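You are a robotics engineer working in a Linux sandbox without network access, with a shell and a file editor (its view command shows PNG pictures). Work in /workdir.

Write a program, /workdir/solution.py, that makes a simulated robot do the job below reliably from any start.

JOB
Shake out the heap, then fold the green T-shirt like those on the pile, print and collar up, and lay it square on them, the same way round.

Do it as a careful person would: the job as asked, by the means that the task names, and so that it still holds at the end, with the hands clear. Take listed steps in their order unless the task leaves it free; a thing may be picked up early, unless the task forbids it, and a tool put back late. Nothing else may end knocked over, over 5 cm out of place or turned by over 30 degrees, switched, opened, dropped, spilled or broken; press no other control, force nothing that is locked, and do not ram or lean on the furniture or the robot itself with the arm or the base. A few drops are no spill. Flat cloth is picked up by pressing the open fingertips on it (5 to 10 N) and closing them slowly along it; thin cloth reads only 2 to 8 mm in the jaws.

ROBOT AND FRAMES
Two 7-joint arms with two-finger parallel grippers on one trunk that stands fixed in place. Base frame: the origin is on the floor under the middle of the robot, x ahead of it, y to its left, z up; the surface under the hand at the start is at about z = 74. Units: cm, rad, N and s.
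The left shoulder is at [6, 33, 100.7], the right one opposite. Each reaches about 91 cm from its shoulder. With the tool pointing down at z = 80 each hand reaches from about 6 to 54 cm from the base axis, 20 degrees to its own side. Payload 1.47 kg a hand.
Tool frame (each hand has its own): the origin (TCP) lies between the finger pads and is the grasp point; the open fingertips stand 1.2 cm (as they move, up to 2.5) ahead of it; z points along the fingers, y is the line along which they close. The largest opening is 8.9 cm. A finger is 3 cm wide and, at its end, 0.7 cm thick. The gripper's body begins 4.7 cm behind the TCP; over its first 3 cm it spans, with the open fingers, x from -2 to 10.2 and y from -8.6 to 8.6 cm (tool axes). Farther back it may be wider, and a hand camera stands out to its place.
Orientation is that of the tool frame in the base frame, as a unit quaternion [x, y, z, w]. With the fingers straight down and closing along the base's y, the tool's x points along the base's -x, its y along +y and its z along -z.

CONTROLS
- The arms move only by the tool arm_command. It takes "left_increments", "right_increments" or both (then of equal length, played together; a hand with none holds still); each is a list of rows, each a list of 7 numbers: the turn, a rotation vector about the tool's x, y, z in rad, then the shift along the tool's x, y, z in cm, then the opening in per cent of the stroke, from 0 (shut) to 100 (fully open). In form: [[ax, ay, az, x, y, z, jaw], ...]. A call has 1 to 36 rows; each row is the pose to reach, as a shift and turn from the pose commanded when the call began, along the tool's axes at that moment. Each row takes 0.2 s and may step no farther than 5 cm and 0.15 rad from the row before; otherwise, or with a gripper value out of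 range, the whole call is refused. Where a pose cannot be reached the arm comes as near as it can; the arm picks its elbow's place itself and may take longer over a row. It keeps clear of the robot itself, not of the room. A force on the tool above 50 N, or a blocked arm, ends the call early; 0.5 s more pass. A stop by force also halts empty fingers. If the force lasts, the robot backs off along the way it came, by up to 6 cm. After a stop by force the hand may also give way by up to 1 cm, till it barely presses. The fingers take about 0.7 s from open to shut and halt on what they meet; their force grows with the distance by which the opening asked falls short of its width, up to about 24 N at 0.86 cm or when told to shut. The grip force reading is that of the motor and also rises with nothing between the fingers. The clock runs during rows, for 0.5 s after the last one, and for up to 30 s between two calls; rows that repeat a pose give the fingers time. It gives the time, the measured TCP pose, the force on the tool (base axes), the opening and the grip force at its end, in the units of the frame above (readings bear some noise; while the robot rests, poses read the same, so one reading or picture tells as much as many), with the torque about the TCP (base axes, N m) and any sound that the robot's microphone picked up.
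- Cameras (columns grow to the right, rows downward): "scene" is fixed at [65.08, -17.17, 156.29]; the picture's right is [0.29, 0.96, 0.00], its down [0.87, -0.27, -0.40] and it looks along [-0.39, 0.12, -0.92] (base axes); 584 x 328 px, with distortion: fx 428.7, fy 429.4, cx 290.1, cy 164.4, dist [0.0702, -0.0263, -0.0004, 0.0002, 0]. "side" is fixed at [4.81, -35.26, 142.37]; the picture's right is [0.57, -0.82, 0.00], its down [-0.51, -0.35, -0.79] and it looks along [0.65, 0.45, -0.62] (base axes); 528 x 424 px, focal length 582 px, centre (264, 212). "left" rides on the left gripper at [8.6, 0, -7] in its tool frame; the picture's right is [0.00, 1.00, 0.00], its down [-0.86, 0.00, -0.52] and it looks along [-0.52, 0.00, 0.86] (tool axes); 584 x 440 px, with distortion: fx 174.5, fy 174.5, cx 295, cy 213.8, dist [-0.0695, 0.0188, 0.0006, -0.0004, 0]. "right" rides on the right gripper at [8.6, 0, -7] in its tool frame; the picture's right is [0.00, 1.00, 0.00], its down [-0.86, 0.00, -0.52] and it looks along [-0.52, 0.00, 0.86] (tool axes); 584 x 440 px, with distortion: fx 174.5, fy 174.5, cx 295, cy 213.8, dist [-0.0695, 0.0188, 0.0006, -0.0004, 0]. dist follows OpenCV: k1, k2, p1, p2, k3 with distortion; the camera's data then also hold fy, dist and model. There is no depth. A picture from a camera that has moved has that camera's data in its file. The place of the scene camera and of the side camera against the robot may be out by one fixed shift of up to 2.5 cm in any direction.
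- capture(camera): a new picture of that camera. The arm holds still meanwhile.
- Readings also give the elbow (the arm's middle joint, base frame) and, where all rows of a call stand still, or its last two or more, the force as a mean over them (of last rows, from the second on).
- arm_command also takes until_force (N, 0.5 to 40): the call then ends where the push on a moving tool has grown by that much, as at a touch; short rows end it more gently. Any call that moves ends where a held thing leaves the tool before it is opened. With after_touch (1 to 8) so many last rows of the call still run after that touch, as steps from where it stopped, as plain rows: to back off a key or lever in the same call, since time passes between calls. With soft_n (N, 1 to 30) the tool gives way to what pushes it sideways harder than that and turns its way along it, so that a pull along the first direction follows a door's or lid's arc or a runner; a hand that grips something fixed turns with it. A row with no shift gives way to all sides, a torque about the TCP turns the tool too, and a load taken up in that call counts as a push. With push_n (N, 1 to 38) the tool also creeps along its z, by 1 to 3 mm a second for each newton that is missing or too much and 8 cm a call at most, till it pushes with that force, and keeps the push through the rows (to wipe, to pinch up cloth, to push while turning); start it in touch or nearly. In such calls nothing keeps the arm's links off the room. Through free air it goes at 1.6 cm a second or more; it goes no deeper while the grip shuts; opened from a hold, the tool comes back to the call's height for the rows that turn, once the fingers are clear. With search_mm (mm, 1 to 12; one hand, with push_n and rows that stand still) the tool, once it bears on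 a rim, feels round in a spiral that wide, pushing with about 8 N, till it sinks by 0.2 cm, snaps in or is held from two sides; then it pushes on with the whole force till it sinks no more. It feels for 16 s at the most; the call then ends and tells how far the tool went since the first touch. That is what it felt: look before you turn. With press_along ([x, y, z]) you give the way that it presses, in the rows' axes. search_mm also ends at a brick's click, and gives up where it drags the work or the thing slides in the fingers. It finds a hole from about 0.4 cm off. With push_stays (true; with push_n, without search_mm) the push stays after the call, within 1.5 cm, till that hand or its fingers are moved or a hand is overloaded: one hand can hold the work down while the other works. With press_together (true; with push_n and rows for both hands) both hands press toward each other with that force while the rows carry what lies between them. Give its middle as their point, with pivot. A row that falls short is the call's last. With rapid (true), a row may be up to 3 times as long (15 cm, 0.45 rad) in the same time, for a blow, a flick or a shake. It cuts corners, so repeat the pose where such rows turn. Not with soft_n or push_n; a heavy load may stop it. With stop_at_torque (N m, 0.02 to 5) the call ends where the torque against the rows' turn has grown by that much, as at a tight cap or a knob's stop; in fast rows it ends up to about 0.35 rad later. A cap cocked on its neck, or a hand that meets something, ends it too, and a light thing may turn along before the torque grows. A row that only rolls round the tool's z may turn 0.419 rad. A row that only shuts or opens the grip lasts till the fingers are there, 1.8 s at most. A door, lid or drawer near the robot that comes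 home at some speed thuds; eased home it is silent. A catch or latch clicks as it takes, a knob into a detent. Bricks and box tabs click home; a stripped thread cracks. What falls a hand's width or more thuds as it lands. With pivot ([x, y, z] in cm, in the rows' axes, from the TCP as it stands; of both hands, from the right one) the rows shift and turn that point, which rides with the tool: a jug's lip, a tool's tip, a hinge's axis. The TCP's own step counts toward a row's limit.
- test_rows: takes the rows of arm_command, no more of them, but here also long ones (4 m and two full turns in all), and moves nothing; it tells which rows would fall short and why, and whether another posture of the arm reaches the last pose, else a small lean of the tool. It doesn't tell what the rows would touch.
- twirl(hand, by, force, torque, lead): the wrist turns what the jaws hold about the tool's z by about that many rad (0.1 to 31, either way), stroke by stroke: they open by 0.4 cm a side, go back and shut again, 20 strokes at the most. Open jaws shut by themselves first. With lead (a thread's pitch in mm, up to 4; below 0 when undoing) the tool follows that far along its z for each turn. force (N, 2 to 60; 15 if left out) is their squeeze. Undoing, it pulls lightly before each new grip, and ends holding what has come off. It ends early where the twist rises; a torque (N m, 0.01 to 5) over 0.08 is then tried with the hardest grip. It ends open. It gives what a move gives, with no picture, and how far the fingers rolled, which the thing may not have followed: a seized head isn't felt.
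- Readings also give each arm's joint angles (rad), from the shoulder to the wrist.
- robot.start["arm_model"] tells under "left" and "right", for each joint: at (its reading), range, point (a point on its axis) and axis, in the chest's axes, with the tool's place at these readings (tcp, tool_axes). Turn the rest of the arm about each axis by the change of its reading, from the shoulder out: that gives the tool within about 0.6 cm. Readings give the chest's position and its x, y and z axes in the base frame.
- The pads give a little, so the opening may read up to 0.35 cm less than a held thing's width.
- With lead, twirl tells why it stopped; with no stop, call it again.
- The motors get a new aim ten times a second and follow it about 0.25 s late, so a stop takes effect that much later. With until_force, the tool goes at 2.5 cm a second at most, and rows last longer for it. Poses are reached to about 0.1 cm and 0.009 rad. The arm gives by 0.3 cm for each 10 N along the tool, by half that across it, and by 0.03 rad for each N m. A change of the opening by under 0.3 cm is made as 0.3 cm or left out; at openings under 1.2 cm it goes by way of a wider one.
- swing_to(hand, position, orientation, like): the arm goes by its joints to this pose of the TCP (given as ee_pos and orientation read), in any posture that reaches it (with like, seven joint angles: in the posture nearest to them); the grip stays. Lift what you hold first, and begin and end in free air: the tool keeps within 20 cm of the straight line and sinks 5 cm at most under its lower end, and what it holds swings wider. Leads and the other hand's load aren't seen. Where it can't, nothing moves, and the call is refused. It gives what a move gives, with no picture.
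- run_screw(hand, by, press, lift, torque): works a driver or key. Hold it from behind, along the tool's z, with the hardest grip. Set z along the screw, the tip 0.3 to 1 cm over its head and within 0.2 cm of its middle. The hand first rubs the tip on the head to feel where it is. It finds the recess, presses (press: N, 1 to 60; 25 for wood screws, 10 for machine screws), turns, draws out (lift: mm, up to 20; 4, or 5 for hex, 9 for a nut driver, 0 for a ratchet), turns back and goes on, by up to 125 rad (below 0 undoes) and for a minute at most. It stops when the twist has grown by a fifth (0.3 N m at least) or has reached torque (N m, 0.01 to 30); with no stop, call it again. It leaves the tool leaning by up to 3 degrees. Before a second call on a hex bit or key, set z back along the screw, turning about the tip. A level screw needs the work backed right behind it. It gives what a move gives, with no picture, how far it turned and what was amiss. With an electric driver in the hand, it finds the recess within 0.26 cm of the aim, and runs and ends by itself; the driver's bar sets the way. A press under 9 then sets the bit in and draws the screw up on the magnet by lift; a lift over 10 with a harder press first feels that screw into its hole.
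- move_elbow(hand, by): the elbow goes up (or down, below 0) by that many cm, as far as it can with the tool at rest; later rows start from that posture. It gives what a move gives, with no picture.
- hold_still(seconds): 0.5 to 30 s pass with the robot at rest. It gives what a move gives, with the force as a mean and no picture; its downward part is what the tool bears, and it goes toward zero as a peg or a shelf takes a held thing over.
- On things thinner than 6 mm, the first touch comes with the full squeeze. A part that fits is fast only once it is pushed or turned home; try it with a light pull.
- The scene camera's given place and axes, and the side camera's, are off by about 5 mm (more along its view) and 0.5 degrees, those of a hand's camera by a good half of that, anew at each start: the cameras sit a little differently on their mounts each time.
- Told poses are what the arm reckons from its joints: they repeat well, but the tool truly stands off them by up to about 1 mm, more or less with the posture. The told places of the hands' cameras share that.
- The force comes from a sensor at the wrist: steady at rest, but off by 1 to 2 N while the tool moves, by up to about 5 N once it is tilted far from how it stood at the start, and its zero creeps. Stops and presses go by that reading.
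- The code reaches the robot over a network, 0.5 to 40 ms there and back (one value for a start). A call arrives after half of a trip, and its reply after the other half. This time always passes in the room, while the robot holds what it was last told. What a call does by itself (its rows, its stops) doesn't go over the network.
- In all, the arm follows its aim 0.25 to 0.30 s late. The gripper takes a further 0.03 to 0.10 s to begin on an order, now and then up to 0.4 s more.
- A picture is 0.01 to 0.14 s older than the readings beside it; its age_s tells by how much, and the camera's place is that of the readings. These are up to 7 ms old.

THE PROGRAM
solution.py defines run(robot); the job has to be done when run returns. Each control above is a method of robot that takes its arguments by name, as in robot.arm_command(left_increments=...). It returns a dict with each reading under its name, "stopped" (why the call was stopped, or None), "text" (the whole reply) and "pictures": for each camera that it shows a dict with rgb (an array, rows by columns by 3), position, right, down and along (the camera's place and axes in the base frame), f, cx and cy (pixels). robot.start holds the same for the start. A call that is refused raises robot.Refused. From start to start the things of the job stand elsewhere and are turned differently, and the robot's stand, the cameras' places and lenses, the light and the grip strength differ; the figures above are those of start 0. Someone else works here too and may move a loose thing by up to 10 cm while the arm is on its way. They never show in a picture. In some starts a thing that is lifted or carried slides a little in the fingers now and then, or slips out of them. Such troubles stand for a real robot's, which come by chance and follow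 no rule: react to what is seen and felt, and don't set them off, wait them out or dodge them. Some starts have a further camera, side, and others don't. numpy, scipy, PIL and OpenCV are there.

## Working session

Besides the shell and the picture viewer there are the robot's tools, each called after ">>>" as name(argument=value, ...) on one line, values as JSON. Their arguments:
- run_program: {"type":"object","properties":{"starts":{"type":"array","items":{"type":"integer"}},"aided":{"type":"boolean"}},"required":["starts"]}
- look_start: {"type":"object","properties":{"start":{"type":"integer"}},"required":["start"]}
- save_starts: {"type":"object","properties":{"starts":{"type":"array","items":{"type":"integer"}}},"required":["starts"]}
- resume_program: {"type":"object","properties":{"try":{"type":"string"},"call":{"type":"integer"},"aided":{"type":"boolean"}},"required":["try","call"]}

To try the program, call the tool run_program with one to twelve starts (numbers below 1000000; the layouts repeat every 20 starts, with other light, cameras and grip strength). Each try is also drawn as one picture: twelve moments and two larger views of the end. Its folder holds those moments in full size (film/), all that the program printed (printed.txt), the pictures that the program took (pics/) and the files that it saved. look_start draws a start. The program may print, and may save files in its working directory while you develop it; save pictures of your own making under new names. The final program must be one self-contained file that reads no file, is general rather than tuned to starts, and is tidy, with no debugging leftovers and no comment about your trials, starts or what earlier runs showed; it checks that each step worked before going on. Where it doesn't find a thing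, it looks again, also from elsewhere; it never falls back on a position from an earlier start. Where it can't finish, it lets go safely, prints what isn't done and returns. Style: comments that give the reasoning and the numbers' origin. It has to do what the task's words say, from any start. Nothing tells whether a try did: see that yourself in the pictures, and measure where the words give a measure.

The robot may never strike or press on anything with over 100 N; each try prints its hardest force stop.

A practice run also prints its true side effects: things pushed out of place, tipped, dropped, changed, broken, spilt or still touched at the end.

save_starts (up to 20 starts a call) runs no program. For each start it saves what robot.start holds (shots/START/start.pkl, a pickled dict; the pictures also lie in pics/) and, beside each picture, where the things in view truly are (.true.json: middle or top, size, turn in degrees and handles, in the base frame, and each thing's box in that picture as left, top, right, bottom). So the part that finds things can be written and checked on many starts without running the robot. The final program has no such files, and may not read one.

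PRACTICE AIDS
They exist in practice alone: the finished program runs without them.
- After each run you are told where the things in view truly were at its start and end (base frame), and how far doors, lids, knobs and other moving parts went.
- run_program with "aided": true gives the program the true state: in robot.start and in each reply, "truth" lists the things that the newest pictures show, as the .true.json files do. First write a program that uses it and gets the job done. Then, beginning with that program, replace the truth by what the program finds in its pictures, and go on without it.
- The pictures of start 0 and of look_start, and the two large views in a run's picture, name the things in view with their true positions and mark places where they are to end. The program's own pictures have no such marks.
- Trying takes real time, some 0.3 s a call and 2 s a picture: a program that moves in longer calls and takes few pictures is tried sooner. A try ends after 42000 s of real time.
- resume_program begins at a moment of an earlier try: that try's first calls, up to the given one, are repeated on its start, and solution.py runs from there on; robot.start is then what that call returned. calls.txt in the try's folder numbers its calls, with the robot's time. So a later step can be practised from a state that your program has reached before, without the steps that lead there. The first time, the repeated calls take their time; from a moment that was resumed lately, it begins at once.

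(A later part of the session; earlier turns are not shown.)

>>> run_program(starts=[1,2,3,4,5,6,7,8,9,10,11,12], aided=true)

```text
start 1: the program ran to its end; ended at 5 s after 3 calls; force stops 0; side effects: none; picture: runs/003_start1/film.png
truly, at the start (base frame, cm): green t-shirt middle [54.6, -7.7, 78.4], its own corners (two of the hem, then the upper outer ends) [[64.0, -6.9, 74.4], [53.6, -9.6, 74.2], [62.7, 4.8, 75.2], [61.5, -13.7, 74.1]], the middle of its top edge [43.7, -4.6, 74.5], 12% lying open; folded green t-shirt middle [44.9, 28.5, 76.9], turned -82.0 degrees; folded green t-shirt middle [46.3, 29.9, 74.9], turned -85.0 degrees; green capped bottle middle [32.0, -56.6, 82.8], turned -90.0 degrees
truly, at the end (base frame, cm): green t-shirt middle [54.6, -7.7, 78.4], its own corners (two of the hem, then the upper outer ends) [[64.0, -6.9, 74.4], [53.6, -9.6, 74.2], [62.7, 4.8, 75.2], [61.5, -13.7, 74.1]], the middle of its top edge [43.7, -4.6, 74.5], 12% lying open; green capped bottle middle [32.0, -56.6, 82.8], turned -90.0 degrees; tasting glass middle [42.5, -56.6, 78.3], turned -90.0 degrees; folded green t-shirt middle [44.9, 28.5, 76.9], turned -82.0 degrees; yellow capped bottle middle [32.0, -65.0, 82.8], turned -90.0 degrees; folded green t-shirt middle [46.3, 29.9, 74.9], turned -85.0 degrees; tasting tray middle [44.5, -65.0, 75.1], turned -90.0 degrees
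T0 1798408349.0347004 2
move 8 real 5.6 t 2.2 None [([47.98, 26.98, 111.98], [0.2, -0.2, 0.3], 8.88), ([34.98, -29.95, 79.99], [0.0, 0.0, 0.6], 8.88)] []
move 2 real 7.6 t 5.1 stopped in row 2 (right hand): the force on the tool changed by as much as was asked; the commanded pose now lies on the row's line, as far along as the tool got [([35.0, -29.99, 75.22], [-0.5, -0.6, 1.5], 8.88)] []
t: 5.1
left_ee_pos: [47.96, 26.97, 111.98]
left_orientation: [0.001, 0.991, 0.0, -0.13]
left_ft_force: [0.3, -0.2, 0.2]
left_torque: [0.04, 0.05, -0.01]
left_grip_width: 8.88
left_grip_force: 0.1
left_joint angles: [0.534, 0.075, -0.436, 1.489, 0.058, 1.845, -3.04]
left_elbow: [13.09, 31.42, 129.6]
right_ee_pos: [35.0, -29.99, 75.22]
right_orientation: [0.001, 1.0, -0.001, -0.001]
right_ft_force: [-0.5, -0.6, 1.5]
right_torque: [0.1, 0.03, 0.04]
right_grip_width: 8.88
right_grip_force: 0.1
right_joint angles: [1.491, -0.403, -1.595, 2.813, -0.939, 0.511, -2.375]
right_elbow: [10.29, -45.0, 127.61]
right joints allow a turn about the tool's z of: [5.934, -0.873]
chest position: [0.0, 0.0, 100.69]
chest axes: [[1.0, 0.0, 0.0], [0.0, 1.0, 0.0], [0.0, 0.0, 1.0]]
stopped in row 2 (right hand): the force on the tool changed by as much as was asked; the commanded pose now lies on the row's line, as far along as the tool got
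T1 1798408363.9662569

start 2: the program ran to its end; ended at 6 s after 3 calls; force stops 0; side effects: none; picture: runs/003_start2/film.png
truly, at the start (base frame, cm): green t-shirt middle [53.0, -3.2, 78.4], its own corners (two of the hem, then the upper outer ends) [[43.6, -4.0, 74.4], [54.0, -1.4, 74.2], [45.0, -15.8, 75.2], [46.1, 2.7, 74.1]], the middle of its top edge [63.9, -6.4, 74.5], 12% lying open; folded green t-shirt middle [51.8, 29.1, 76.9], turned -97.0 degrees; folded green t-shirt middle [53.4, 28.9, 74.9], turned -99.0 degrees
truly, at the end (base frame, cm): green t-shirt middle [53.0, -3.2, 78.4], its own corners (two of the hem, then the upper outer ends) [[43.6, -4.0, 74.4], [54.0, -1.4, 74.2], [45.0, -15.8, 75.2], [46.1, 2.7, 74.1]], the middle of its top edge [63.9, -6.4, 74.5], 12% lying open; green capped bottle middle [32.0, -56.6, 82.8], turned -90.0 degrees; tasting glass middle [42.5, -56.6, 78.3], turned -90.0 degrees; folded green t-shirt middle [51.8, 29.1, 76.9], turned -97.0 degrees; tasting tray middle [44.5, -65.0, 75.1], turned -90.0 degrees; folded green t-shirt middle [53.4, 28.9, 74.9], turned -99.0 degrees
T0 1798408346.4312797 2
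move 9 real 6.6 t 2.5 None [([48.05, 27.07, 111.97], [-0.1, 0.0, 0.0], 8.88), ([34.96, -30.09, 79.98], [-0.1, -0.2, 0.5], 8.88)] []
move 2 real 10.3 t 6.0 stopped in row 2 (right hand): the force on the tool changed by as much as was asked; the commanded pose now lies on the row's line, as far along as the tool got [([35.02, -29.91, 75.26], [-0.6, -0.6, 3.0], 8.88)] []
t: 6.0
left_ee_pos: [48.02, 27.03, 111.96]
left_orientation: [0.002, 0.992, -0.001, -0.129]
left_ft_force: [-0.1, -0.2, -0.2]
left_torque: [0.02, -0.01, 0.02]
left_grip_width: 8.88
left_grip_force: 0.0
left_joint angles: [0.628, 0.077, -0.539, 1.492, 0.066, 1.841, -3.049]
left_elbow: [13.1, 31.2, 129.6]
right_ee_pos: [35.02, -29.91, 75.26]
right_orientation: [-0.001, 1.0, 0.0, 0.0]
right_ft_force: [-0.6, -0.6, 3.0]
right_torque: [0.09, 0.0, 0.04]
right_grip_width: 8.88
right_grip_force: 0.1
right_joint angles: [1.491, -0.403, -1.595, 2.813, -0.939, 0.508, -2.377]
right_elbow: [10.31, -44.99, 127.61]
right joints allow a turn about the tool's z of: [5.934, -0.873]
chest position: [-0.0, -0.01, 100.71]
chest axes: [[1.0, 0.0, 0.0], [0.0, 1.0, 0.0], [0.0, 0.0, 1.0]]
stopped in row 2 (right hand): the force on the tool changed by as much as was asked; the commanded pose now lies on the row's line, as far along as the tool got
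T1 1798408364.944926

start 3: the program ran to its end; ended at 5 s after 3 calls; force stops 0; side effects: none; picture: runs/003_start3/film.png
truly, at the start (base frame, cm): green t-shirt middle [53.0, -3.2, 78.4], its own corners (two of the hem, then the upper outer ends) [[43.6, -4.0, 74.4], [54.0, -1.4, 74.2], [45.0, -15.8, 75.2], [46.1, 2.7, 74.1]], the middle of its top edge [63.9, -6.4, 74.5], 12% lying open; folded green t-shirt middle [53.6, 26.8, 76.9], turned -101.0 degrees; green capped bottle middle [32.0, -56.6, 82.8], turned -90.0 degrees; folded green t-shirt middle [55.1, 27.0, 74.9], turned -103.0 degrees; tasting glass middle [42.5, -56.6, 78.3], turned -90.0 degrees
truly, at the end (base frame, cm): green t-shirt middle [53.0, -3.2, 78.4], its own corners (two of the hem, then the upper outer ends) [[43.6, -4.0, 74.4], [54.0, -1.4, 74.2], [45.0, -15.8, 75.2], [46.1, 2.7, 74.1]], the middle of its top edge [63.9, -6.4, 74.5], 12% lying open; green capped bottle middle [32.0, -56.6, 82.8], turned -90.0 degrees; tasting glass middle [42.5, -56.6, 78.3], turned -90.0 degrees; folded green t-shirt middle [53.6, 26.8, 76.9], turned -101.0 degrees; yellow capped bottle middle [32.0, -65.0, 82.8], turned -90.0 degrees; tasting glass middle [42.5, -65.0, 78.3], turned -90.0 degrees; tasting tray middle [44.5, -65.0, 75.1], turned -90.0 degrees; folded green t-shirt middle [55.1, 27.0, 74.9], turned -103.0 degrees; red capped bottle middle [32.0, -73.3, 82.8], turned -90.0 degrees; tasting glass middle [42.5, -73.3, 78.3], turned -90.0 degrees
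T0 1798408406.365487 2
move 7 real 6.3 t 2.1 None [([47.98, 27.01, 112.0], [-0.1, -0.2, -0.2], 8.87), ([34.89, -29.98, 80.03], [-0.5, 0.3, -0.4], 8.87)] []
move 2 real 6.8 t 5.0 stopped in row 2 (right hand): the force on the tool changed by as much as was asked; the commanded pose now lies on the row's line, as far along as the tool got [([35.01, -29.98, 75.23], [-0.1, 0.2, 1.3], 8.87)] []
t: 5.0
left_ee_pos: [47.98, 27.01, 112.0]
left_orientation: [-0.001, 0.992, 0.001, -0.129]
left_ft_force: [-0.3, 0.0, 0.0]
left_torque: [0.0, -0.05, -0.01]
left_grip_width: 8.87
left_grip_force: 0.0
left_joint angles: [0.649, 0.077, -0.559, 1.491, 0.063, 1.843, -3.044]
left_elbow: [13.02, 31.21, 129.59]
right_ee_pos: [35.01, -29.98, 75.23]
right_orientation: [0.001, 1.0, 0.001, 0.0]
right_ft_force: [-0.1, 0.2, 1.3]
right_torque: [0.0, 0.01, -0.01]
right_grip_width: 8.87
right_grip_force: 0.1
right_joint angles: [1.478, -0.342, -1.573, 2.826, -0.85, 0.461, -2.44]
right_elbow: [10.31, -43.29, 128.31]
right joints allow a turn about the tool's z of: [5.934, -0.873]
chest position: [0.01, 0.01, 100.71]
chest axes: [[1.0, 0.0, 0.0], [0.0, 1.0, 0.0], [0.0, 0.0, 1.0]]
stopped in row 2 (right hand): the force on the tool changed by as much as was asked; the commanded pose now lies on the row's line, as far along as the tool got
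T1 1798408420.6490684

start 4: the program ran to its end; ended at 5 s after 3 calls; force stops 0; side effects: none; picture: runs/003_start4/film.png
truly, at the start (base frame, cm): green t-shirt middle [54.6, -7.7, 78.4], its own corners (two of the hem, then the upper outer ends) [[64.0, -6.9, 74.4], [53.6, -9.6, 74.2], [62.7, 4.8, 75.2], [61.5, -13.7, 74.1]], the middle of its top edge [43.7, -4.6, 74.5], 12% lying open; folded green t-shirt middle [47.5, 26.4, 76.9], turned -101.0 degrees; green capped bottle middle [32.0, -56.6, 82.8], turned -90.0 degrees; tasting glass middle [42.5, -56.6, 78.3], turned -90.0 degrees; folded green t-shirt middle [49.0, 26.6, 74.9], turned -103.0 degrees; yellow capped bottle middle [32.0, -65.0, 82.8], turned -90.0 degrees; tasting glass middle [42.5, -65.0, 78.3], turned -90.0 degrees
truly, at the end (base frame, cm): green t-shirt middle [54.6, -7.7, 78.4], its own corners (two of the hem, then the upper outer ends) [[64.0, -6.9, 74.4], [53.6, -9.6, 74.2], [62.7, 4.8, 75.2], [61.5, -13.7, 74.1]], the middle of its top edge [43.7, -4.6, 74.5], 12% lying open; green capped bottle middle [32.0, -56.6, 82.8], turned -90.0 degrees; tasting glass middle [42.5, -56.6, 78.3], turned -90.0 degrees; folded green t-shirt middle [47.5, 26.4, 76.9], turned -101.0 degrees; yellow capped bottle middle [32.0, -65.0, 82.8], turned -90.0 degrees; tasting glass middle [42.5, -65.0, 78.3], turned -90.0 degrees; folded green t-shirt middle [49.0, 26.6, 74.9], turned -103.0 degrees; tasting tray middle [44.5, -65.0, 75.1], turned -90.0 degrees; red capped bottle middle [32.0, -73.3, 82.8], turned -90.0 degrees; tasting glass middle [42.5, -73.3, 78.3], turned -90.0 degrees
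T0 1798408408.6693058 2
move 7 real 4.9 t 2.0 None [([48.05, 26.94, 112.05], [-0.8, -0.2, 0.2], 8.89), ([34.91, -29.92, 79.98], [-0.2, -0.1, 0.2], 8.89)] []
move 2 real 7.0 t 4.9 stopped in row 2 (right hand): the force on the tool changed by as much as was asked; the commanded pose now lies on the row's line, as far along as the tool got [([35.02, -30.05, 75.27], [-1.1, -0.7, 2.4], 8.89)] []
t: 4.9
left_ee_pos: [48.02, 26.92, 112.01]
left_orientation: [-0.002, 0.991, 0.001, -0.13]
left_ft_force: [-0.7, -0.2, 0.4]
left_torque: [0.02, -0.11, -0.01]
left_grip_width: 8.89
left_grip_force: 0.0
left_joint angles: [0.461, 0.077, -0.356, 1.484, 0.054, 1.847, -3.03]
left_elbow: [13.21, 31.49, 129.5]
right_ee_pos: [35.02, -30.05, 75.27]
right_orientation: [-0.001, 1.0, 0.0, 0.0]
right_ft_force: [-1.1, -0.7, 2.4]
right_torque: [0.05, -0.05, 0.02]
right_grip_width: 8.89
right_grip_force: 0.0
right_joint angles: [1.48, -0.813, -1.625, 2.766, -1.281, 0.857, -2.168]
right_elbow: [9.32, -54.89, 120.59]
right joints allow a turn about the tool's z of: [5.934, -0.873]
chest position: [-0.0, 0.01, 100.68]
chest axes: [[1.0, 0.0, 0.0], [0.0, 1.0, 0.0], [0.0, 0.0, 1.0]]
stopped in row 2 (right hand): the force on the tool changed by as much as was asked; the commanded pose now lies on the row's line, as far along as the tool got
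T1 1798408421.6522503

start 5: the program ran to its end; ended at 5 s after 3 calls; force stops 0; side effects: none; picture: runs/003_start5/film.png
truly, at the start (base frame, cm): green t-shirt middle [53.0, -3.2, 78.4], its own corners (two of the hem, then the upper outer ends) [[43.6, -4.0, 74.4], [54.0, -1.4, 74.2], [45.0, -15.8, 75.2], [46.1, 2.7, 74.1]], the middle of its top edge [63.9, -6.4, 74.5], 12% lying open; folded green t-shirt middle [50.2, 27.5, 76.9], turned -89.0 degrees; folded green t-shirt middle [52.0, 28.0, 74.9], turned -91.0 degrees
truly, at the end (base frame, cm): green t-shirt middle [53.0, -3.2, 78.4], its own corners (two of the hem, then the upper outer ends) [[43.6, -4.0, 74.4], [54.0, -1.4, 74.2], [45.0, -15.8, 75.2], [46.1, 2.7, 74.1]], the middle of its top edge [63.9, -6.4, 74.5], 12% lying open; green capped bottle middle [32.0, -56.6, 82.8], turned -90.0 degrees; tasting glass middle [42.5, -56.6, 78.3], turned -90.0 degrees; folded green t-shirt middle [50.2, 27.5, 76.9], turned -89.0 degrees; yellow capped bottle middle [32.0, -65.0, 82.8], turned -90.0 degrees; folded green t-shirt middle [52.0, 28.0, 74.9], turned -91.0 degrees; tasting tray middle [44.5, -65.0, 75.1], turned -90.0 degrees
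T0 1798408348.5907664 2
move 8 real 7.4 t 2.3 None [([47.98, 27.01, 112.04], [0.0, -0.1, 0.1], 8.88), ([34.89, -30.0, 79.99], [0.1, -0.1, 0.2], 8.88)] []
move 2 real 8.7 t 5.2 stopped in row 2 (right hand): the force on the tool changed by as much as was asked; the commanded pose now lies on the row's line, as far along as the tool got [([35.01, -29.93, 75.21], [-0.3, 0.0, 2.1], 8.88)] []
t: 5.2
left_ee_pos: [47.99, 26.93, 112.01]
left_orientation: [0.002, 0.991, -0.001, -0.131]
left_ft_force: [0.1, 0.0, 0.2]
left_torque: [0.01, 0.0, -0.01]
left_grip_width: 8.88
left_grip_force: 0.0
left_joint angles: [0.689, 0.086, -0.604, 1.485, 0.072, 1.848, -3.054]
left_elbow: [13.11, 30.99, 129.5]
right_ee_pos: [35.01, -29.93, 75.21]
right_orientation: [0.0, 1.0, 0.0, 0.0]
right_ft_force: [-0.3, 0.0, 2.1]
right_torque: [-0.03, 0.02, 0.05]
right_grip_width: 8.88
right_grip_force: 0.3
right_joint angles: [1.475, -0.314, -1.56, 2.829, -0.812, 0.442, -2.466]
right_elbow: [10.39, -42.49, 128.6]
right joints allow a turn about the tool's z of: [5.934, -0.873]
chest position: [0.0, 0.02, 100.71]
chest axes: [[1.0, 0.0, 0.0], [0.0, 1.0, 0.0], [0.0, 0.0, 1.0]]
stopped in row 2 (right hand): the force on the tool changed by as much as was asked; the commanded pose now lies on the row's line, as far along as the tool got
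T1 1798408366.1094568

start 6: the program ran to its end; ended at 5 s after 3 calls; force stops 0; side effects: none; picture: runs/003_start6/film.png
truly, at the start (base frame, cm): green t-shirt middle [54.6, -7.7, 78.4], its own corners (two of the hem, then the upper outer ends) [[64.0, -6.9, 74.4], [53.6, -9.6, 74.2], [62.7, 4.8, 75.2], [61.5, -13.7, 74.1]], the middle of its top edge [43.7, -4.6, 74.5], 12% lying open; tasting glass middle [42.5, -56.6, 78.3], turned -90.0 degrees; green capped bottle middle [32.0, -56.6, 82.8], turned -90.0 degrees; folded green t-shirt middle [47.9, 25.8, 76.9], turned -85.0 degrees; folded green t-shirt middle [49.4, 26.8, 74.9], turned -88.0 degrees; tasting glass middle [42.5, -65.0, 78.3], turned -90.0 degrees; tasting tray middle [44.5, -65.0, 75.1], turned -90.0 degrees; yellow capped bottle middle [32.0, -65.0, 82.8], turned -90.0 degrees
truly, at the end (base frame, cm): green t-shirt middle [54.6, -7.7, 78.4], its own corners (two of the hem, then the upper outer ends) [[64.0, -6.9, 74.4], [53.6, -9.6, 74.2], [62.7, 4.8, 75.2], [61.5, -13.7, 74.1]], the middle of its top edge [43.7, -4.6, 74.5], 12% lying open; green capped bottle middle [32.0, -56.6, 82.8], turned -90.0 degrees; tasting glass middle [42.5, -56.6, 78.3], turned -90.0 degrees; folded green t-shirt middle [47.9, 25.8, 76.9], turned -85.0 degrees; folded green t-shirt middle [49.4, 26.8, 74.9], turned -88.0 degrees; tasting tray middle [44.5, -65.0, 75.1], turned -90.0 degrees
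T0 1798408407.169576 2
move 8 real 5.1 t 2.2 None [([48.02, 27.0, 112.05], [-0.4, 0.1, 0.2], 8.89), ([34.97, -30.03, 80.04], [0.0, 0.0, 0.0], 8.89)] []
move 2 real 7.0 t 5.1 stopped in row 2 (right hand): the force on the tool changed by as much as was asked; the commanded pose now lies on the row's line, as far along as the tool got [([34.96, -29.99, 75.22], [-0.3, -0.2, 1.5], 8.89)] []
t: 5.1
left_ee_pos: [47.98, 26.96, 112.04]
left_orientation: [0.0, 0.991, 0.0, -0.131]
left_ft_force: [-0.3, 0.2, 0.0]
left_torque: [-0.06, -0.03, 0.0]
left_grip_width: 8.89
left_grip_force: 0.1
left_joint angles: [0.843, 0.096, -0.773, 1.485, 0.087, 1.85, -3.065]
left_elbow: [13.1, 30.51, 129.49]
right_ee_pos: [34.96, -29.99, 75.22]
right_orientation: [0.0, 1.0, 0.0, 0.0]
right_ft_force: [-0.3, -0.2, 1.5]
right_torque: [0.0, -0.02, 0.01]
right_grip_width: 8.89
right_grip_force: 0.1
right_joint angles: [-1.665, 0.92, 1.52, 2.761, -1.339, 0.955, -2.136]
right_elbow: [9.0, -56.9, 118.2]
right joints allow a turn about the tool's z of: [5.934, -0.873]
chest position: [-0.0, 0.0, 100.71]
chest axes: [[1.0, 0.0, 0.0], [0.0, 1.0, 0.0], [0.0, 0.0, 1.0]]
stopped in row 2 (right hand): the force on the tool changed by as much as was asked; the commanded pose now lies on the row's line, as far along as the tool got
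T1 1798408420.428701

start 7: the program ran to its end; ended at 5 s after 3 calls; force stops 0; side effects: none; picture: runs/003_start7/film.png
truly, at the start (base frame, cm): green t-shirt middle [53.0, -3.2, 78.4], its own corners (two of the hem, then the upper outer ends) [[43.6, -4.0, 74.4], [54.0, -1.4, 74.2], [45.0, -15.8, 75.2], [46.1, 2.7, 74.1]], the middle of its top edge [63.9, -6.4, 74.5], 12% lying open; folded green t-shirt middle [50.3, 31.0, 76.9], turned -91.0 degrees; folded green t-shirt middle [52.0, 31.2, 74.9], turned -94.0 degrees
truly, at the end (base frame, cm): green t-shirt middle [53.0, -3.2, 78.4], its own corners (two of the hem, then the upper outer ends) [[43.6, -4.0, 74.4], [54.0, -1.4, 74.2], [45.0, -15.8, 75.2], [46.1, 2.7, 74.1]], the middle of its top edge [63.9, -6.4, 74.5], 12% lying open; green capped bottle middle [32.0, -56.6, 82.8], turned -90.0 degrees; tasting glass middle [42.5, -56.6, 78.3], turned -90.0 degrees; folded green t-shirt middle [50.3, 31.0, 76.9], turned -91.0 degrees; yellow capped bottle middle [32.0, -65.0, 82.8], turned -90.0 degrees; tasting tray middle [44.5, -65.0, 75.1], turned -90.0 degrees; folded green t-shirt middle [52.0, 31.2, 74.9], turned -94.0 degrees
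T0 1798408404.6223173 2
move 8 real 5.8 t 2.3 None [([48.03, 26.91, 111.99], [0.8, 0.7, -1.1], 8.88), ([35.03, -30.05, 80.01], [0.3, 0.1, -0.4], 8.88)] []
move 2 real 6.6 t 5.1 stopped in row 2 (right hand): the force on the tool changed by as much as was asked; the commanded pose now lies on the row's line, as far along as the tool got [([35.03, -29.9, 75.21], [0.0, 0.5, 0.9], 8.88)] []
t: 5.1
left_ee_pos: [47.98, 26.96, 112.02]
left_orientation: [0.002, 0.991, -0.001, -0.132]
left_ft_force: [0.8, 0.2, -0.1]
left_torque: [-0.04, 0.12, 0.02]
left_grip_width: 8.88
left_grip_force: 0.1
left_joint angles: [0.674, 0.087, -0.59, 1.482, 0.073, 1.852, -3.054]
left_elbow: [13.19, 31.0, 129.49]
right_ee_pos: [35.03, -29.9, 75.21]
right_orientation: [-0.001, 1.0, 0.0, 0.0]
right_ft_force: [0.0, 0.5, 0.9]
right_torque: [0.05, 0.03, 0.0]
right_grip_width: 8.88
right_grip_force: 0.0
right_joint angles: [1.487, -0.346, -1.58, 2.822, -0.86, 0.464, -2.429]
right_elbow: [10.4, -43.4, 128.2]
right joints allow a turn about the tool's z of: [5.934, -0.873]
chest position: [0.0, -0.0, 100.71]
chest axes: [[1.0, 0.0, 0.0], [0.0, 1.0, 0.0], [0.0, 0.0, 1.0]]
stopped in row 2 (right hand): the force on the tool changed by as much as was asked; the commanded pose now lies on the row's line, as far along as the tool got
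T1 1798408418.0780926

start 8: the program ran to its end; ended at 6 s after 3 calls; force stops 0; side effects: none; picture: runs/003_start8/film.png
truly, at the start (base frame, cm): green t-shirt middle [53.0, -3.2, 78.4], its own corners (two of the hem, then the upper outer ends) [[43.6, -4.0, 74.4], [54.0, -1.4, 74.2], [45.0, -15.8, 75.2], [46.1, 2.7, 74.1]], the middle of its top edge [63.9, -6.4, 74.5], 12% lying open; folded green t-shirt middle [45.5, 24.8, 76.9], turned -78.0 degrees; folded green t-shirt middle [46.8, 26.1, 74.9], turned -80.0 degrees
truly, at the end (base frame, cm): green t-shirt middle [53.0, -3.2, 78.4], its own corners (two of the hem, then the upper outer ends) [[43.6, -4.0, 74.4], [54.0, -1.4, 74.2], [45.0, -15.8, 75.2], [46.1, 2.7, 74.1]], the middle of its top edge [63.9, -6.4, 74.5], 12% lying open; tasting glass middle [42.5, -56.6, 78.3], turned -90.0 degrees; folded green t-shirt middle [45.5, 24.8, 76.9], turned -78.0 degrees; tasting glass middle [42.5, -65.0, 78.3], turned -90.0 degrees; folded green t-shirt middle [46.8, 26.1, 74.9], turned -80.0 degrees; tasting tray middle [44.5, -65.0, 75.1], turned -90.0 degrees
T0 1798408348.84708 2
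move 9 real 6.9 t 2.5 None [([47.97, 26.99, 111.98], [0.3, 0.4, -0.3], 8.88), ([34.96, -30.04, 79.92], [-0.1, 0.0, 0.2], 8.88)] []
move 2 real 11.5 t 5.9 stopped in row 2 (right hand): the force on the tool changed by as much as was asked; the commanded pose now lies on the row's line, as far along as the tool got [([34.99, -29.99, 75.24], [0.1, -0.1, 1.6], 8.88)] []
t: 5.9
left_ee_pos: [47.97, 26.98, 111.98]
left_orientation: [-0.001, 0.991, -0.001, -0.131]
left_ft_force: [0.4, -0.1, -0.1]
left_torque: [0.02, 0.06, 0.0]
left_grip_width: 8.88
left_grip_force: 0.0
left_joint angles: [0.545, 0.075, -0.449, 1.489, 0.059, 1.845, -3.039]
left_elbow: [13.12, 31.38, 129.59]
right_ee_pos: [34.99, -29.99, 75.24]
right_orientation: [-0.001, 1.0, 0.0, 0.0]
right_ft_force: [0.1, -0.1, 1.6]
right_torque: [0.05, 0.0, -0.02]
right_grip_width: 8.88
right_grip_force: 0.2
right_joint angles: [1.478, -0.351, -1.576, 2.824, -0.867, 0.468, -2.428]
right_elbow: [10.3, -43.6, 128.19]
right joints allow a turn about the tool's z of: [5.934, -0.873]
chest position: [-0.01, -0.02, 100.71]
chest axes: [[1.0, 0.0, 0.0], [0.0, 1.0, 0.0], [0.0, 0.0, 1.0]]
stopped in row 2 (right hand): the force on the tool changed by as much as was asked; the commanded pose now lies on the row's line, as far along as the tool got
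T1 1798408368.768691

start 9: the program ran to its end; ended at 5 s after 3 calls; force stops 0; side effects: none; picture: runs/003_start9/film.png
truly, at the start (base frame, cm): green t-shirt middle [54.6, -7.7, 78.4], its own corners (two of the hem, then the upper outer ends) [[64.0, -6.9, 74.4], [53.6, -9.6, 74.2], [62.7, 4.8, 75.2], [61.5, -13.7, 74.1]], the middle of its top edge [43.7, -4.6, 74.5], 12% lying open; folded green t-shirt middle [49.2, 26.7, 76.9], turned -98.0 degrees; folded green t-shirt middle [50.8, 26.7, 74.9], turned -101.0 degrees; green capped bottle middle [32.0, -56.6, 82.8], turned -90.0 degrees; tasting glass middle [42.5, -56.6, 78.3], turned -90.0 degrees
truly, at the end (base frame, cm): green t-shirt middle [54.6, -7.7, 78.4], its own corners (two of the hem, then the upper outer ends) [[64.0, -6.9, 74.4], [53.6, -9.6, 74.2], [62.7, 4.8, 75.2], [61.5, -13.7, 74.1]], the middle of its top edge [43.7, -4.6, 74.5], 12% lying open; green capped bottle middle [32.0, -56.6, 82.8], turned -90.0 degrees; tasting glass middle [42.5, -56.6, 78.3], turned -90.0 degrees; folded green t-shirt middle [49.2, 26.7, 76.9], turned -98.0 degrees; tasting glass middle [42.5, -65.0, 78.3], turned -90.0 degrees; folded green t-shirt middle [50.8, 26.7, 74.9], turned -101.0 degrees; tasting tray middle [44.5, -65.0, 75.1], turned -90.0 degrees; tasting glass middle [42.5, -73.3, 78.3], turned -90.0 degrees
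T0 1798408408.8642728 2
move 7 real 4.1 t 2.0 None [([48.0, 26.93, 112.0], [-0.2, -0.6, 0.2], 8.89), ([34.94, -30.04, 79.93], [0.0, -0.2, 0.1], 8.89)] []
move 2 real 6.7 t 4.8 stopped in row 2 (right hand): the force on the tool changed by as much as was asked; the commanded pose now lies on the row's line, as far along as the tool got [([35.04, -29.85, 75.2], [-0.4, 0.2, 1.1], 8.89)] []
t: 4.8
left_ee_pos: [47.99, 26.96, 111.98]
left_orientation: [0.001, 0.991, 0.0, -0.131]
left_ft_force: [-0.1, -0.5, 0.1]
left_torque: [0.08, -0.03, -0.02]
left_grip_width: 8.89
left_grip_force: 0.0
left_joint angles: [0.262, 0.07, -0.147, 1.489, 0.04, 1.843, -3.023]
left_elbow: [13.21, 31.92, 129.6]
right_ee_pos: [35.04, -29.85, 75.2]
right_orientation: [-0.001, 1.0, -0.001, 0.0]
right_ft_force: [-0.4, 0.2, 1.1]
right_torque: [0.05, 0.0, 0.01]
right_grip_width: 8.89
right_grip_force: 0.1
right_joint angles: [1.497, -0.384, -1.597, 2.815, -0.916, 0.494, -2.389]
right_elbow: [10.4, -44.51, 127.82]
right joints allow a turn about the tool's z of: [5.934, -0.873]
chest position: [-0.0, -0.0, 100.69]
chest axes: [[1.0, 0.0, 0.0], [0.0, 1.0, 0.0], [0.0, 0.0, 1.0]]
stopped in row 2 (right hand): the force on the tool changed by as much as was asked; the commanded pose now lies on the row's line, as far along as the tool got
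T1 1798408420.8064947

start 10: the program ran to its end; ended at 5 s after 3 calls; force stops 0; side effects: none; picture: runs/003_start10/film.png
truly, at the start (base frame, cm): green t-shirt middle [54.6, -7.7, 78.4], its own corners (two of the hem, then the upper outer ends) [[64.0, -6.9, 74.4], [53.6, -9.6, 74.2], [62.7, 4.8, 75.2], [61.5, -13.7, 74.1]], the middle of its top edge [43.7, -4.6, 74.5], 12% lying open; folded green t-shirt middle [48.3, 27.7, 76.9], turned -96.0 degrees; folded green t-shirt middle [49.9, 27.5, 74.9], turned -99.0 degrees; green capped bottle middle [32.0, -56.6, 82.8], turned -90.0 degrees
truly, at the end (base frame, cm): green t-shirt middle [54.6, -7.7, 78.4], its own corners (two of the hem, then the upper outer ends) [[64.0, -6.9, 74.4], [53.6, -9.6, 74.2], [62.7, 4.8, 75.2], [61.5, -13.7, 74.1]], the middle of its top edge [43.7, -4.6, 74.5], 12% lying open; green capped bottle middle [32.0, -56.6, 82.8], turned -90.0 degrees; tasting glass middle [42.5, -56.6, 78.3], turned -90.0 degrees; folded green t-shirt middle [48.3, 27.7, 76.9], turned -96.0 degrees; yellow capped bottle middle [32.0, -65.0, 82.8], turned -90.0 degrees; tasting glass middle [42.5, -65.0, 78.3], turned -90.0 degrees; folded green t-shirt middle [49.9, 27.5, 74.9], turned -99.0 degrees; tasting tray middle [44.5, -65.0, 75.1], turned -90.0 degrees
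T0 1798408407.3381717 2
move 8 real 5.4 t 2.2 None [([48.0, 27.06, 112.02], [-0.1, -0.5, 0.4], 8.87), ([34.89, -30.01, 79.98], [-0.1, -0.1, 0.1], 8.87)] []
move 2 real 7.4 t 5.0 stopped in row 2 (right hand): the force on the tool changed by as much as was asked; the commanded pose now lies on the row's line, as far along as the tool got [([35.12, -29.91, 75.25], [-0.6, 0.2, 3.1], 8.87)] []
t: 5.0
left_ee_pos: [47.96, 27.02, 111.98]
left_orientation: [0.002, 0.992, -0.001, -0.13]
left_ft_force: [-0.1, -0.2, 0.1]
left_torque: [0.03, -0.02, -0.01]
left_grip_width: 8.87
left_grip_force: 0.0
left_joint angles: [0.653, 0.077, -0.564, 1.492, 0.068, 1.843, -3.051]
left_elbow: [12.97, 31.21, 129.61]
right_ee_pos: [35.12, -29.91, 75.25]
right_orientation: [0.0, 1.0, 0.0, 0.0]
right_ft_force: [-0.6, 0.2, 3.1]
right_torque: [0.05, 0.01, 0.05]
right_grip_width: 8.87
right_grip_force: 0.0
right_joint angles: [1.492, -0.379, -1.592, 2.815, -0.904, 0.489, -2.4]
right_elbow: [10.39, -44.31, 127.91]
right joints allow a turn about the tool's z of: [5.934, -0.873]
chest position: [-0.0, 0.02, 100.69]
chest axes: [[1.0, 0.0, 0.0], [0.0, 1.0, 0.0], [0.0, 0.0, 1.0]]
stopped in row 2 (right hand): the force on the tool changed by as much as was asked; the commanded pose now lies on the row's line, as far along as the tool got
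T1 1798408421.230151

start 11: the program ran to its end; ended at 5 s after 3 calls; force stops 0; side effects: none; picture: runs/003_start11/film.png
truly, at the start (base frame, cm): green t-shirt middle [54.6, -7.7, 78.4], its own corners (two of the hem, then the upper outer ends) [[64.0, -6.9, 74.4], [53.6, -9.6, 74.2], [62.7, 4.8, 75.2], [61.5, -13.7, 74.1]], the middle of its top edge [43.7, -4.6, 74.5], 12% lying open; folded green t-shirt middle [46.7, 28.8, 76.9], turned -89.0 degrees; folded green t-shirt middle [48.4, 29.3, 74.9], turned -91.0 degrees; green capped bottle middle [32.0, -56.6, 82.8], turned -90.0 degrees; tasting glass middle [42.5, -56.6, 78.3], turned -90.0 degrees
truly, at the end (base frame, cm): green t-shirt middle [54.6, -7.7, 78.4], its own corners (two of the hem, then the upper outer ends) [[64.0, -6.9, 74.4], [53.6, -9.6, 74.2], [62.7, 4.8, 75.2], [61.5, -13.7, 74.1]], the middle of its top edge [43.7, -4.6, 74.5], 12% lying open; green capped bottle middle [32.0, -56.6, 82.8], turned -90.0 degrees; tasting glass middle [42.5, -56.6, 78.3], turned -90.0 degrees; folded green t-shirt middle [46.7, 28.8, 76.9], turned -89.0 degrees; yellow capped bottle middle [32.0, -65.0, 82.8], turned -90.0 degrees; tasting glass middle [42.5, -65.0, 78.3], turned -90.0 degrees; folded green t-shirt middle [48.4, 29.3, 74.9], turned -91.0 degrees; tasting tray middle [44.5, -65.0, 75.1], turned -90.0 degrees; red capped bottle middle [32.0, -73.3, 82.8], turned -90.0 degrees; tasting glass middle [42.5, -73.3, 78.3], turned -90.0 degrees
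T0 1798408349.4931943 2
move 7 real 5.5 t 2.0 None [([48.01, 27.01, 112.03], [0.3, 0.5, -0.3], 8.89), ([34.86, -30.07, 80.03], [-0.3, -0.2, 0.4], 8.89)] []
move 2 real 8.4 t 4.9 stopped in row 2 (right hand): the force on the tool changed by as much as was asked; the commanded pose now lies on the row's line, as far along as the tool got [([35.02, -29.9, 75.26], [0.2, 0.0, 2.0], 8.89)] []
t: 4.9
left_ee_pos: [48.0, 27.01, 112.04]
left_orientation: [-0.001, 0.992, -0.001, -0.13]
left_ft_force: [0.1, 0.2, 0.0]
left_torque: [-0.02, 0.0, 0.0]
left_grip_width: 8.89
left_grip_force: 0.0
left_joint angles: [0.735, 0.086, -0.654, 1.487, 0.075, 1.847, -3.054]
left_elbow: [13.09, 30.89, 129.52]
right_ee_pos: [35.02, -29.9, 75.26]
right_orientation: [0.0, 1.0, 0.0, 0.001]
right_ft_force: [0.2, 0.0, 2.0]
right_torque: [0.05, 0.05, -0.02]
right_grip_width: 8.89
right_grip_force: 0.2
right_joint angles: [1.489, -0.382, -1.59, 2.817, -0.913, 0.492, -2.393]
right_elbow: [10.3, -44.39, 127.79]
right joints allow a turn about the tool's z of: [5.934, -0.873]
chest position: [0.0, -0.01, 100.67]
chest axes: [[1.0, 0.0, 0.0], [0.0, 1.0, 0.0], [0.0, 0.0, 1.0]]
stopped in row 2 (right hand): the force on the tool changed by as much as was asked; the commanded pose now lies on the row's line, as far along as the tool got
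T1 1798408365.0771124

start 12: the program ran to its end; ended at 5 s after 3 calls; force stops 0; side effects: none; picture: runs/003_start12/film.png
truly, at the start (base frame, cm): green t-shirt middle [54.6, -7.7, 78.4], its own corners (two of the hem, then the upper outer ends) [[64.0, -6.9, 74.4], [53.6, -9.6, 74.2], [62.7, 4.8, 75.2], [61.5, -13.7, 74.1]], the middle of its top edge [43.7, -4.6, 74.5], 12% lying open; folded green t-shirt middle [49.5, 25.5, 76.9], turned -90.0 degrees; folded green t-shirt middle [51.2, 25.8, 74.9], turned -93.0 degrees; green capped bottle middle [32.0, -56.6, 82.8], turned -90.0 degrees
truly, at the end (base frame, cm): green t-shirt middle [54.6, -7.7, 78.4], its own corners (two of the hem, then the upper outer ends) [[64.0, -6.9, 74.4], [53.6, -9.6, 74.2], [62.7, 4.8, 75.2], [61.5, -13.7, 74.1]], the middle of its top edge [43.7, -4.6, 74.5], 12% lying open; green capped bottle middle [32.0, -56.6, 82.8], turned -90.0 degrees; tasting glass middle [42.5, -56.6, 78.3], turned -90.0 degrees; folded green t-shirt middle [49.5, 25.5, 76.9], turned -90.0 degrees; yellow capped bottle middle [32.0, -65.0, 82.8], turned -90.0 degrees; tasting glass middle [42.5, -65.0, 78.3], turned -90.0 degrees; folded green t-shirt middle [51.2, 25.8, 74.9], turned -93.0 degrees; tasting tray middle [44.5, -65.0, 75.1], turned -90.0 degrees; red capped bottle middle [32.0, -73.3, 82.8], turned -90.0 degrees; tasting glass middle [42.5, -73.3, 78.3], turned -90.0 degrees
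T0 1798408349.379422 2
move 8 real 5.8 t 2.2 None [([48.06, 26.99, 112.0], [-0.4, -0.3, 0.0], 8.89), ([34.97, -30.04, 79.97], [-0.3, -0.1, 0.0], 8.89)] []
move 2 real 8.9 t 5.0 stopped in row 2 (right hand): the force on the tool changed by as much as was asked; the commanded pose now lies on the row's line, as far along as the tool got [([35.08, -29.99, 75.23], [0.1, 0.1, 0.9], 8.89)] []
t: 5.0
left_ee_pos: [48.03, 27.0, 111.98]
left_orientation: [0.002, 0.991, -0.001, -0.131]
left_ft_force: [-0.2, -0.4, 0.1]
left_torque: [0.06, -0.03, -0.01]
left_grip_width: 8.89
left_grip_force: 0.0
left_joint angles: [0.531, 0.079, -0.436, 1.485, 0.061, 1.847, -3.044]
left_elbow: [13.21, 31.32, 129.5]
right_ee_pos: [35.08, -29.99, 75.23]
right_orientation: [-0.001, 1.0, 0.0, 0.0]
right_ft_force: [0.1, 0.1, 0.9]
right_torque: [0.06, -0.01, -0.02]
right_grip_width: 8.89
right_grip_force: 0.1
right_joint angles: [1.492, -0.436, -1.606, 2.806, -0.977, 0.532, -2.353]
right_elbow: [10.3, -45.9, 127.2]
right joints allow a turn about the tool's z of: [5.934, -0.873]
chest position: [0.01, -0.01, 100.69]
chest axes: [[1.0, 0.0, 0.0], [0.0, 1.0, 0.0], [0.0, 0.0, 1.0]]
stopped in row 2 (right hand): the force on the tool changed by as much as was asked; the commanded pose now lies on the row's line, as far along as the tool got
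T1 1798408365.5757954
```

```bash
cd /workdir; for f in runs/*/printed.txt; do echo $f $(grep -E '^T[01]' $f) $(grep -oE 'real [0-9.]+ t [0-9.]+' $f); done; cat runs/*_start1/printed.txt
```

```text
runs/002_start0/printed.txt real 7.3 t 2.8 real 34.6 t 3.9 real 336.1 t 8.8 real 152.6 t 11.2 real 259.0 t 14.3 real 550.0 t 19.8
runs/003_start1/printed.txt T0 1798408349.0347004 2 T1 1798408363.9662569 real 5.6 t 2.2 real 7.6 t 5.1
runs/003_start10/printed.txt T0 1798408407.3381717 2 T1 1798408421.230151 real 5.4 t 2.2 real 7.4 t 5.0
runs/003_start11/printed.txt T0 1798408349.4931943 2 T1 1798408365.0771124 real 5.5 t 2.0 real 8.4 t 4.9
runs/003_start12/printed.txt T0 1798408349.379422 2 T1 1798408365.5757954 real 5.8 t 2.2 real 8.9 t 5.0
runs/003_start2/printed.txt T0 1798408346.4312797 2 T1 1798408364.944926 real 6.6 t 2.5 real 10.3 t 6.0
runs/003_start3/printed.txt T0 1798408406.365487 2 T1 1798408420.6490684 real 6.3 t 2.1 real 6.8 t 5.0
runs/003_start4/printed.txt T0 1798408408.6693058 2 T1 1798408421.6522503 real 4.9 t 2.0 real 7.0 t 4.9
runs/003_start5/printed.txt T0 1798408348.5907664 2 T1 1798408366.1094568 real 7.4 t 2.3 real 8.7 t 5.2
runs/003_start6/printed.txt T0 1798408407.169576 2 T1 1798408420.428701 real 5.1 t 2.2 real 7.0 t 5.1
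runs/003_start7/printed.txt T0 1798408404.6223173 2 T1 1798408418.0780926 real 5.8 t 2.3 real 6.6 t 5.1
runs/003_start8/printed.txt T0 1798408348.84708 2 T1 1798408368.768691 real 6.9 t 2.5 real 11.5 t 5.9
runs/003_start9/printed.txt T0 1798408408.8642728 2 T1 1798408420.8064947 real 4.1 t 2.0 real 6.7 t 4.8
T0 1798408349.0347004 2
move 8 real 5.6 t 2.2 None [([47.98, 26.98, 111.98], [0.2, -0.2, 0.3], 8.88), ([34.98, -29.95, 79.99], [0.0, 0.0, 0.6], 8.88)] []
move 2 real 7.6 t 5.1 stopped in row 2 (right hand): the force on the tool changed by as much as was asked; the commanded pose now lies on the row's line, as far along as the tool got [([35.0, -29.99, 75.22], [-0.5, -0.6, 1.5], 8.88)] []
t: 5.1
left_ee_pos: [47.96, 26.97, 111.98]
left_orientation: [0.001, 0.991, 0.0, -0.13]
left_ft_force: [0.3, -0.2, 0.2]
left_torque: [0.04, 0.05, -0.01]
left_grip_width: 8.88
left_grip_force: 0.1
left_joint angles: [0.534, 0.075, -0.436, 1.489, 0.058, 1.845, -3.04]
left_elbow: [13.09, 31.42, 129.6]
right_ee_pos: [35.0, -29.99, 75.22]
right_orientation: [0.001, 1.0, -0.001, -0.001]
right_ft_force: [-0.5, -0.6, 1.5]
right_torque: [0.1, 0.03, 0.04]
right_grip_width: 8.88
right_grip_force: 0.1
right_joint angles: [1.491, -0.403, -1.595, 2.813, -0.939, 0.511, -2.375]
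right_elbow: [10.29, -45.0, 127.61]
right joints allow a turn about the tool's z of: [5.934, -0.873]
chest position: [0.0, 0.0, 100.69]
chest axes: [[1.0, 0.0, 0.0], [0.0, 1.0, 0.0], [0.0, 0.0, 1.0]]
stopped in row 2 (right hand): the force on the tool changed by as much as was asked; the commanded pose now lies on the row's line, as far along as the tool got
T1 1798408363.9662569
```

```bash
cd /workdir; cat > dev/tile.py <<'E'
import sys,cv2,numpy as np,os
def tile(files,out,cols=3,w=584,h=440):
    ims=[]
    for f in files:
        im=cv2.imread(f) if isinstance(f,str) else f
        s=min(w/im.shape[1],h/im.shape[0]); im=cv2.resize(im,None,fx=s,fy=s,interpolation=cv2.INTER_AREA if s<1 else cv2.INTER_CUBIC)
        im=np.pad(im,((0,h-im.shape[0]),(0,w-im.shape[1]),(0,0)))
        if isinstance(f,str): cv2.putText(im,'/'.join(f.split('/')[-3:]).replace('/pics','').replace('.png',''),(4,14),0,.45,(0,255,255),1)
        ims.append(im)
    while len(ims)%cols: ims.append(np.zeros_like(ims[0]))
    cv2.imwrite(out,np.vstack([np.hstack(ims[i:i+cols]) for i in range(0,len(ims),cols)]),[cv2.IMWRITE_JPEG_QUALITY,90])
if __name__=='__main__':
    c,w,h=map(int,sys.argv[1].split(','))
    tile(sys.argv[2:],'view/t.jpg',c,w,h)
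E
python3 dev/tile.py 3,528,424 runs/002_start0/pics/{010_side,012_side,018_side,019_left}.png runs/003_start{1,9}/pics/*[1-9]_left.png
```

```text
(no output)
```

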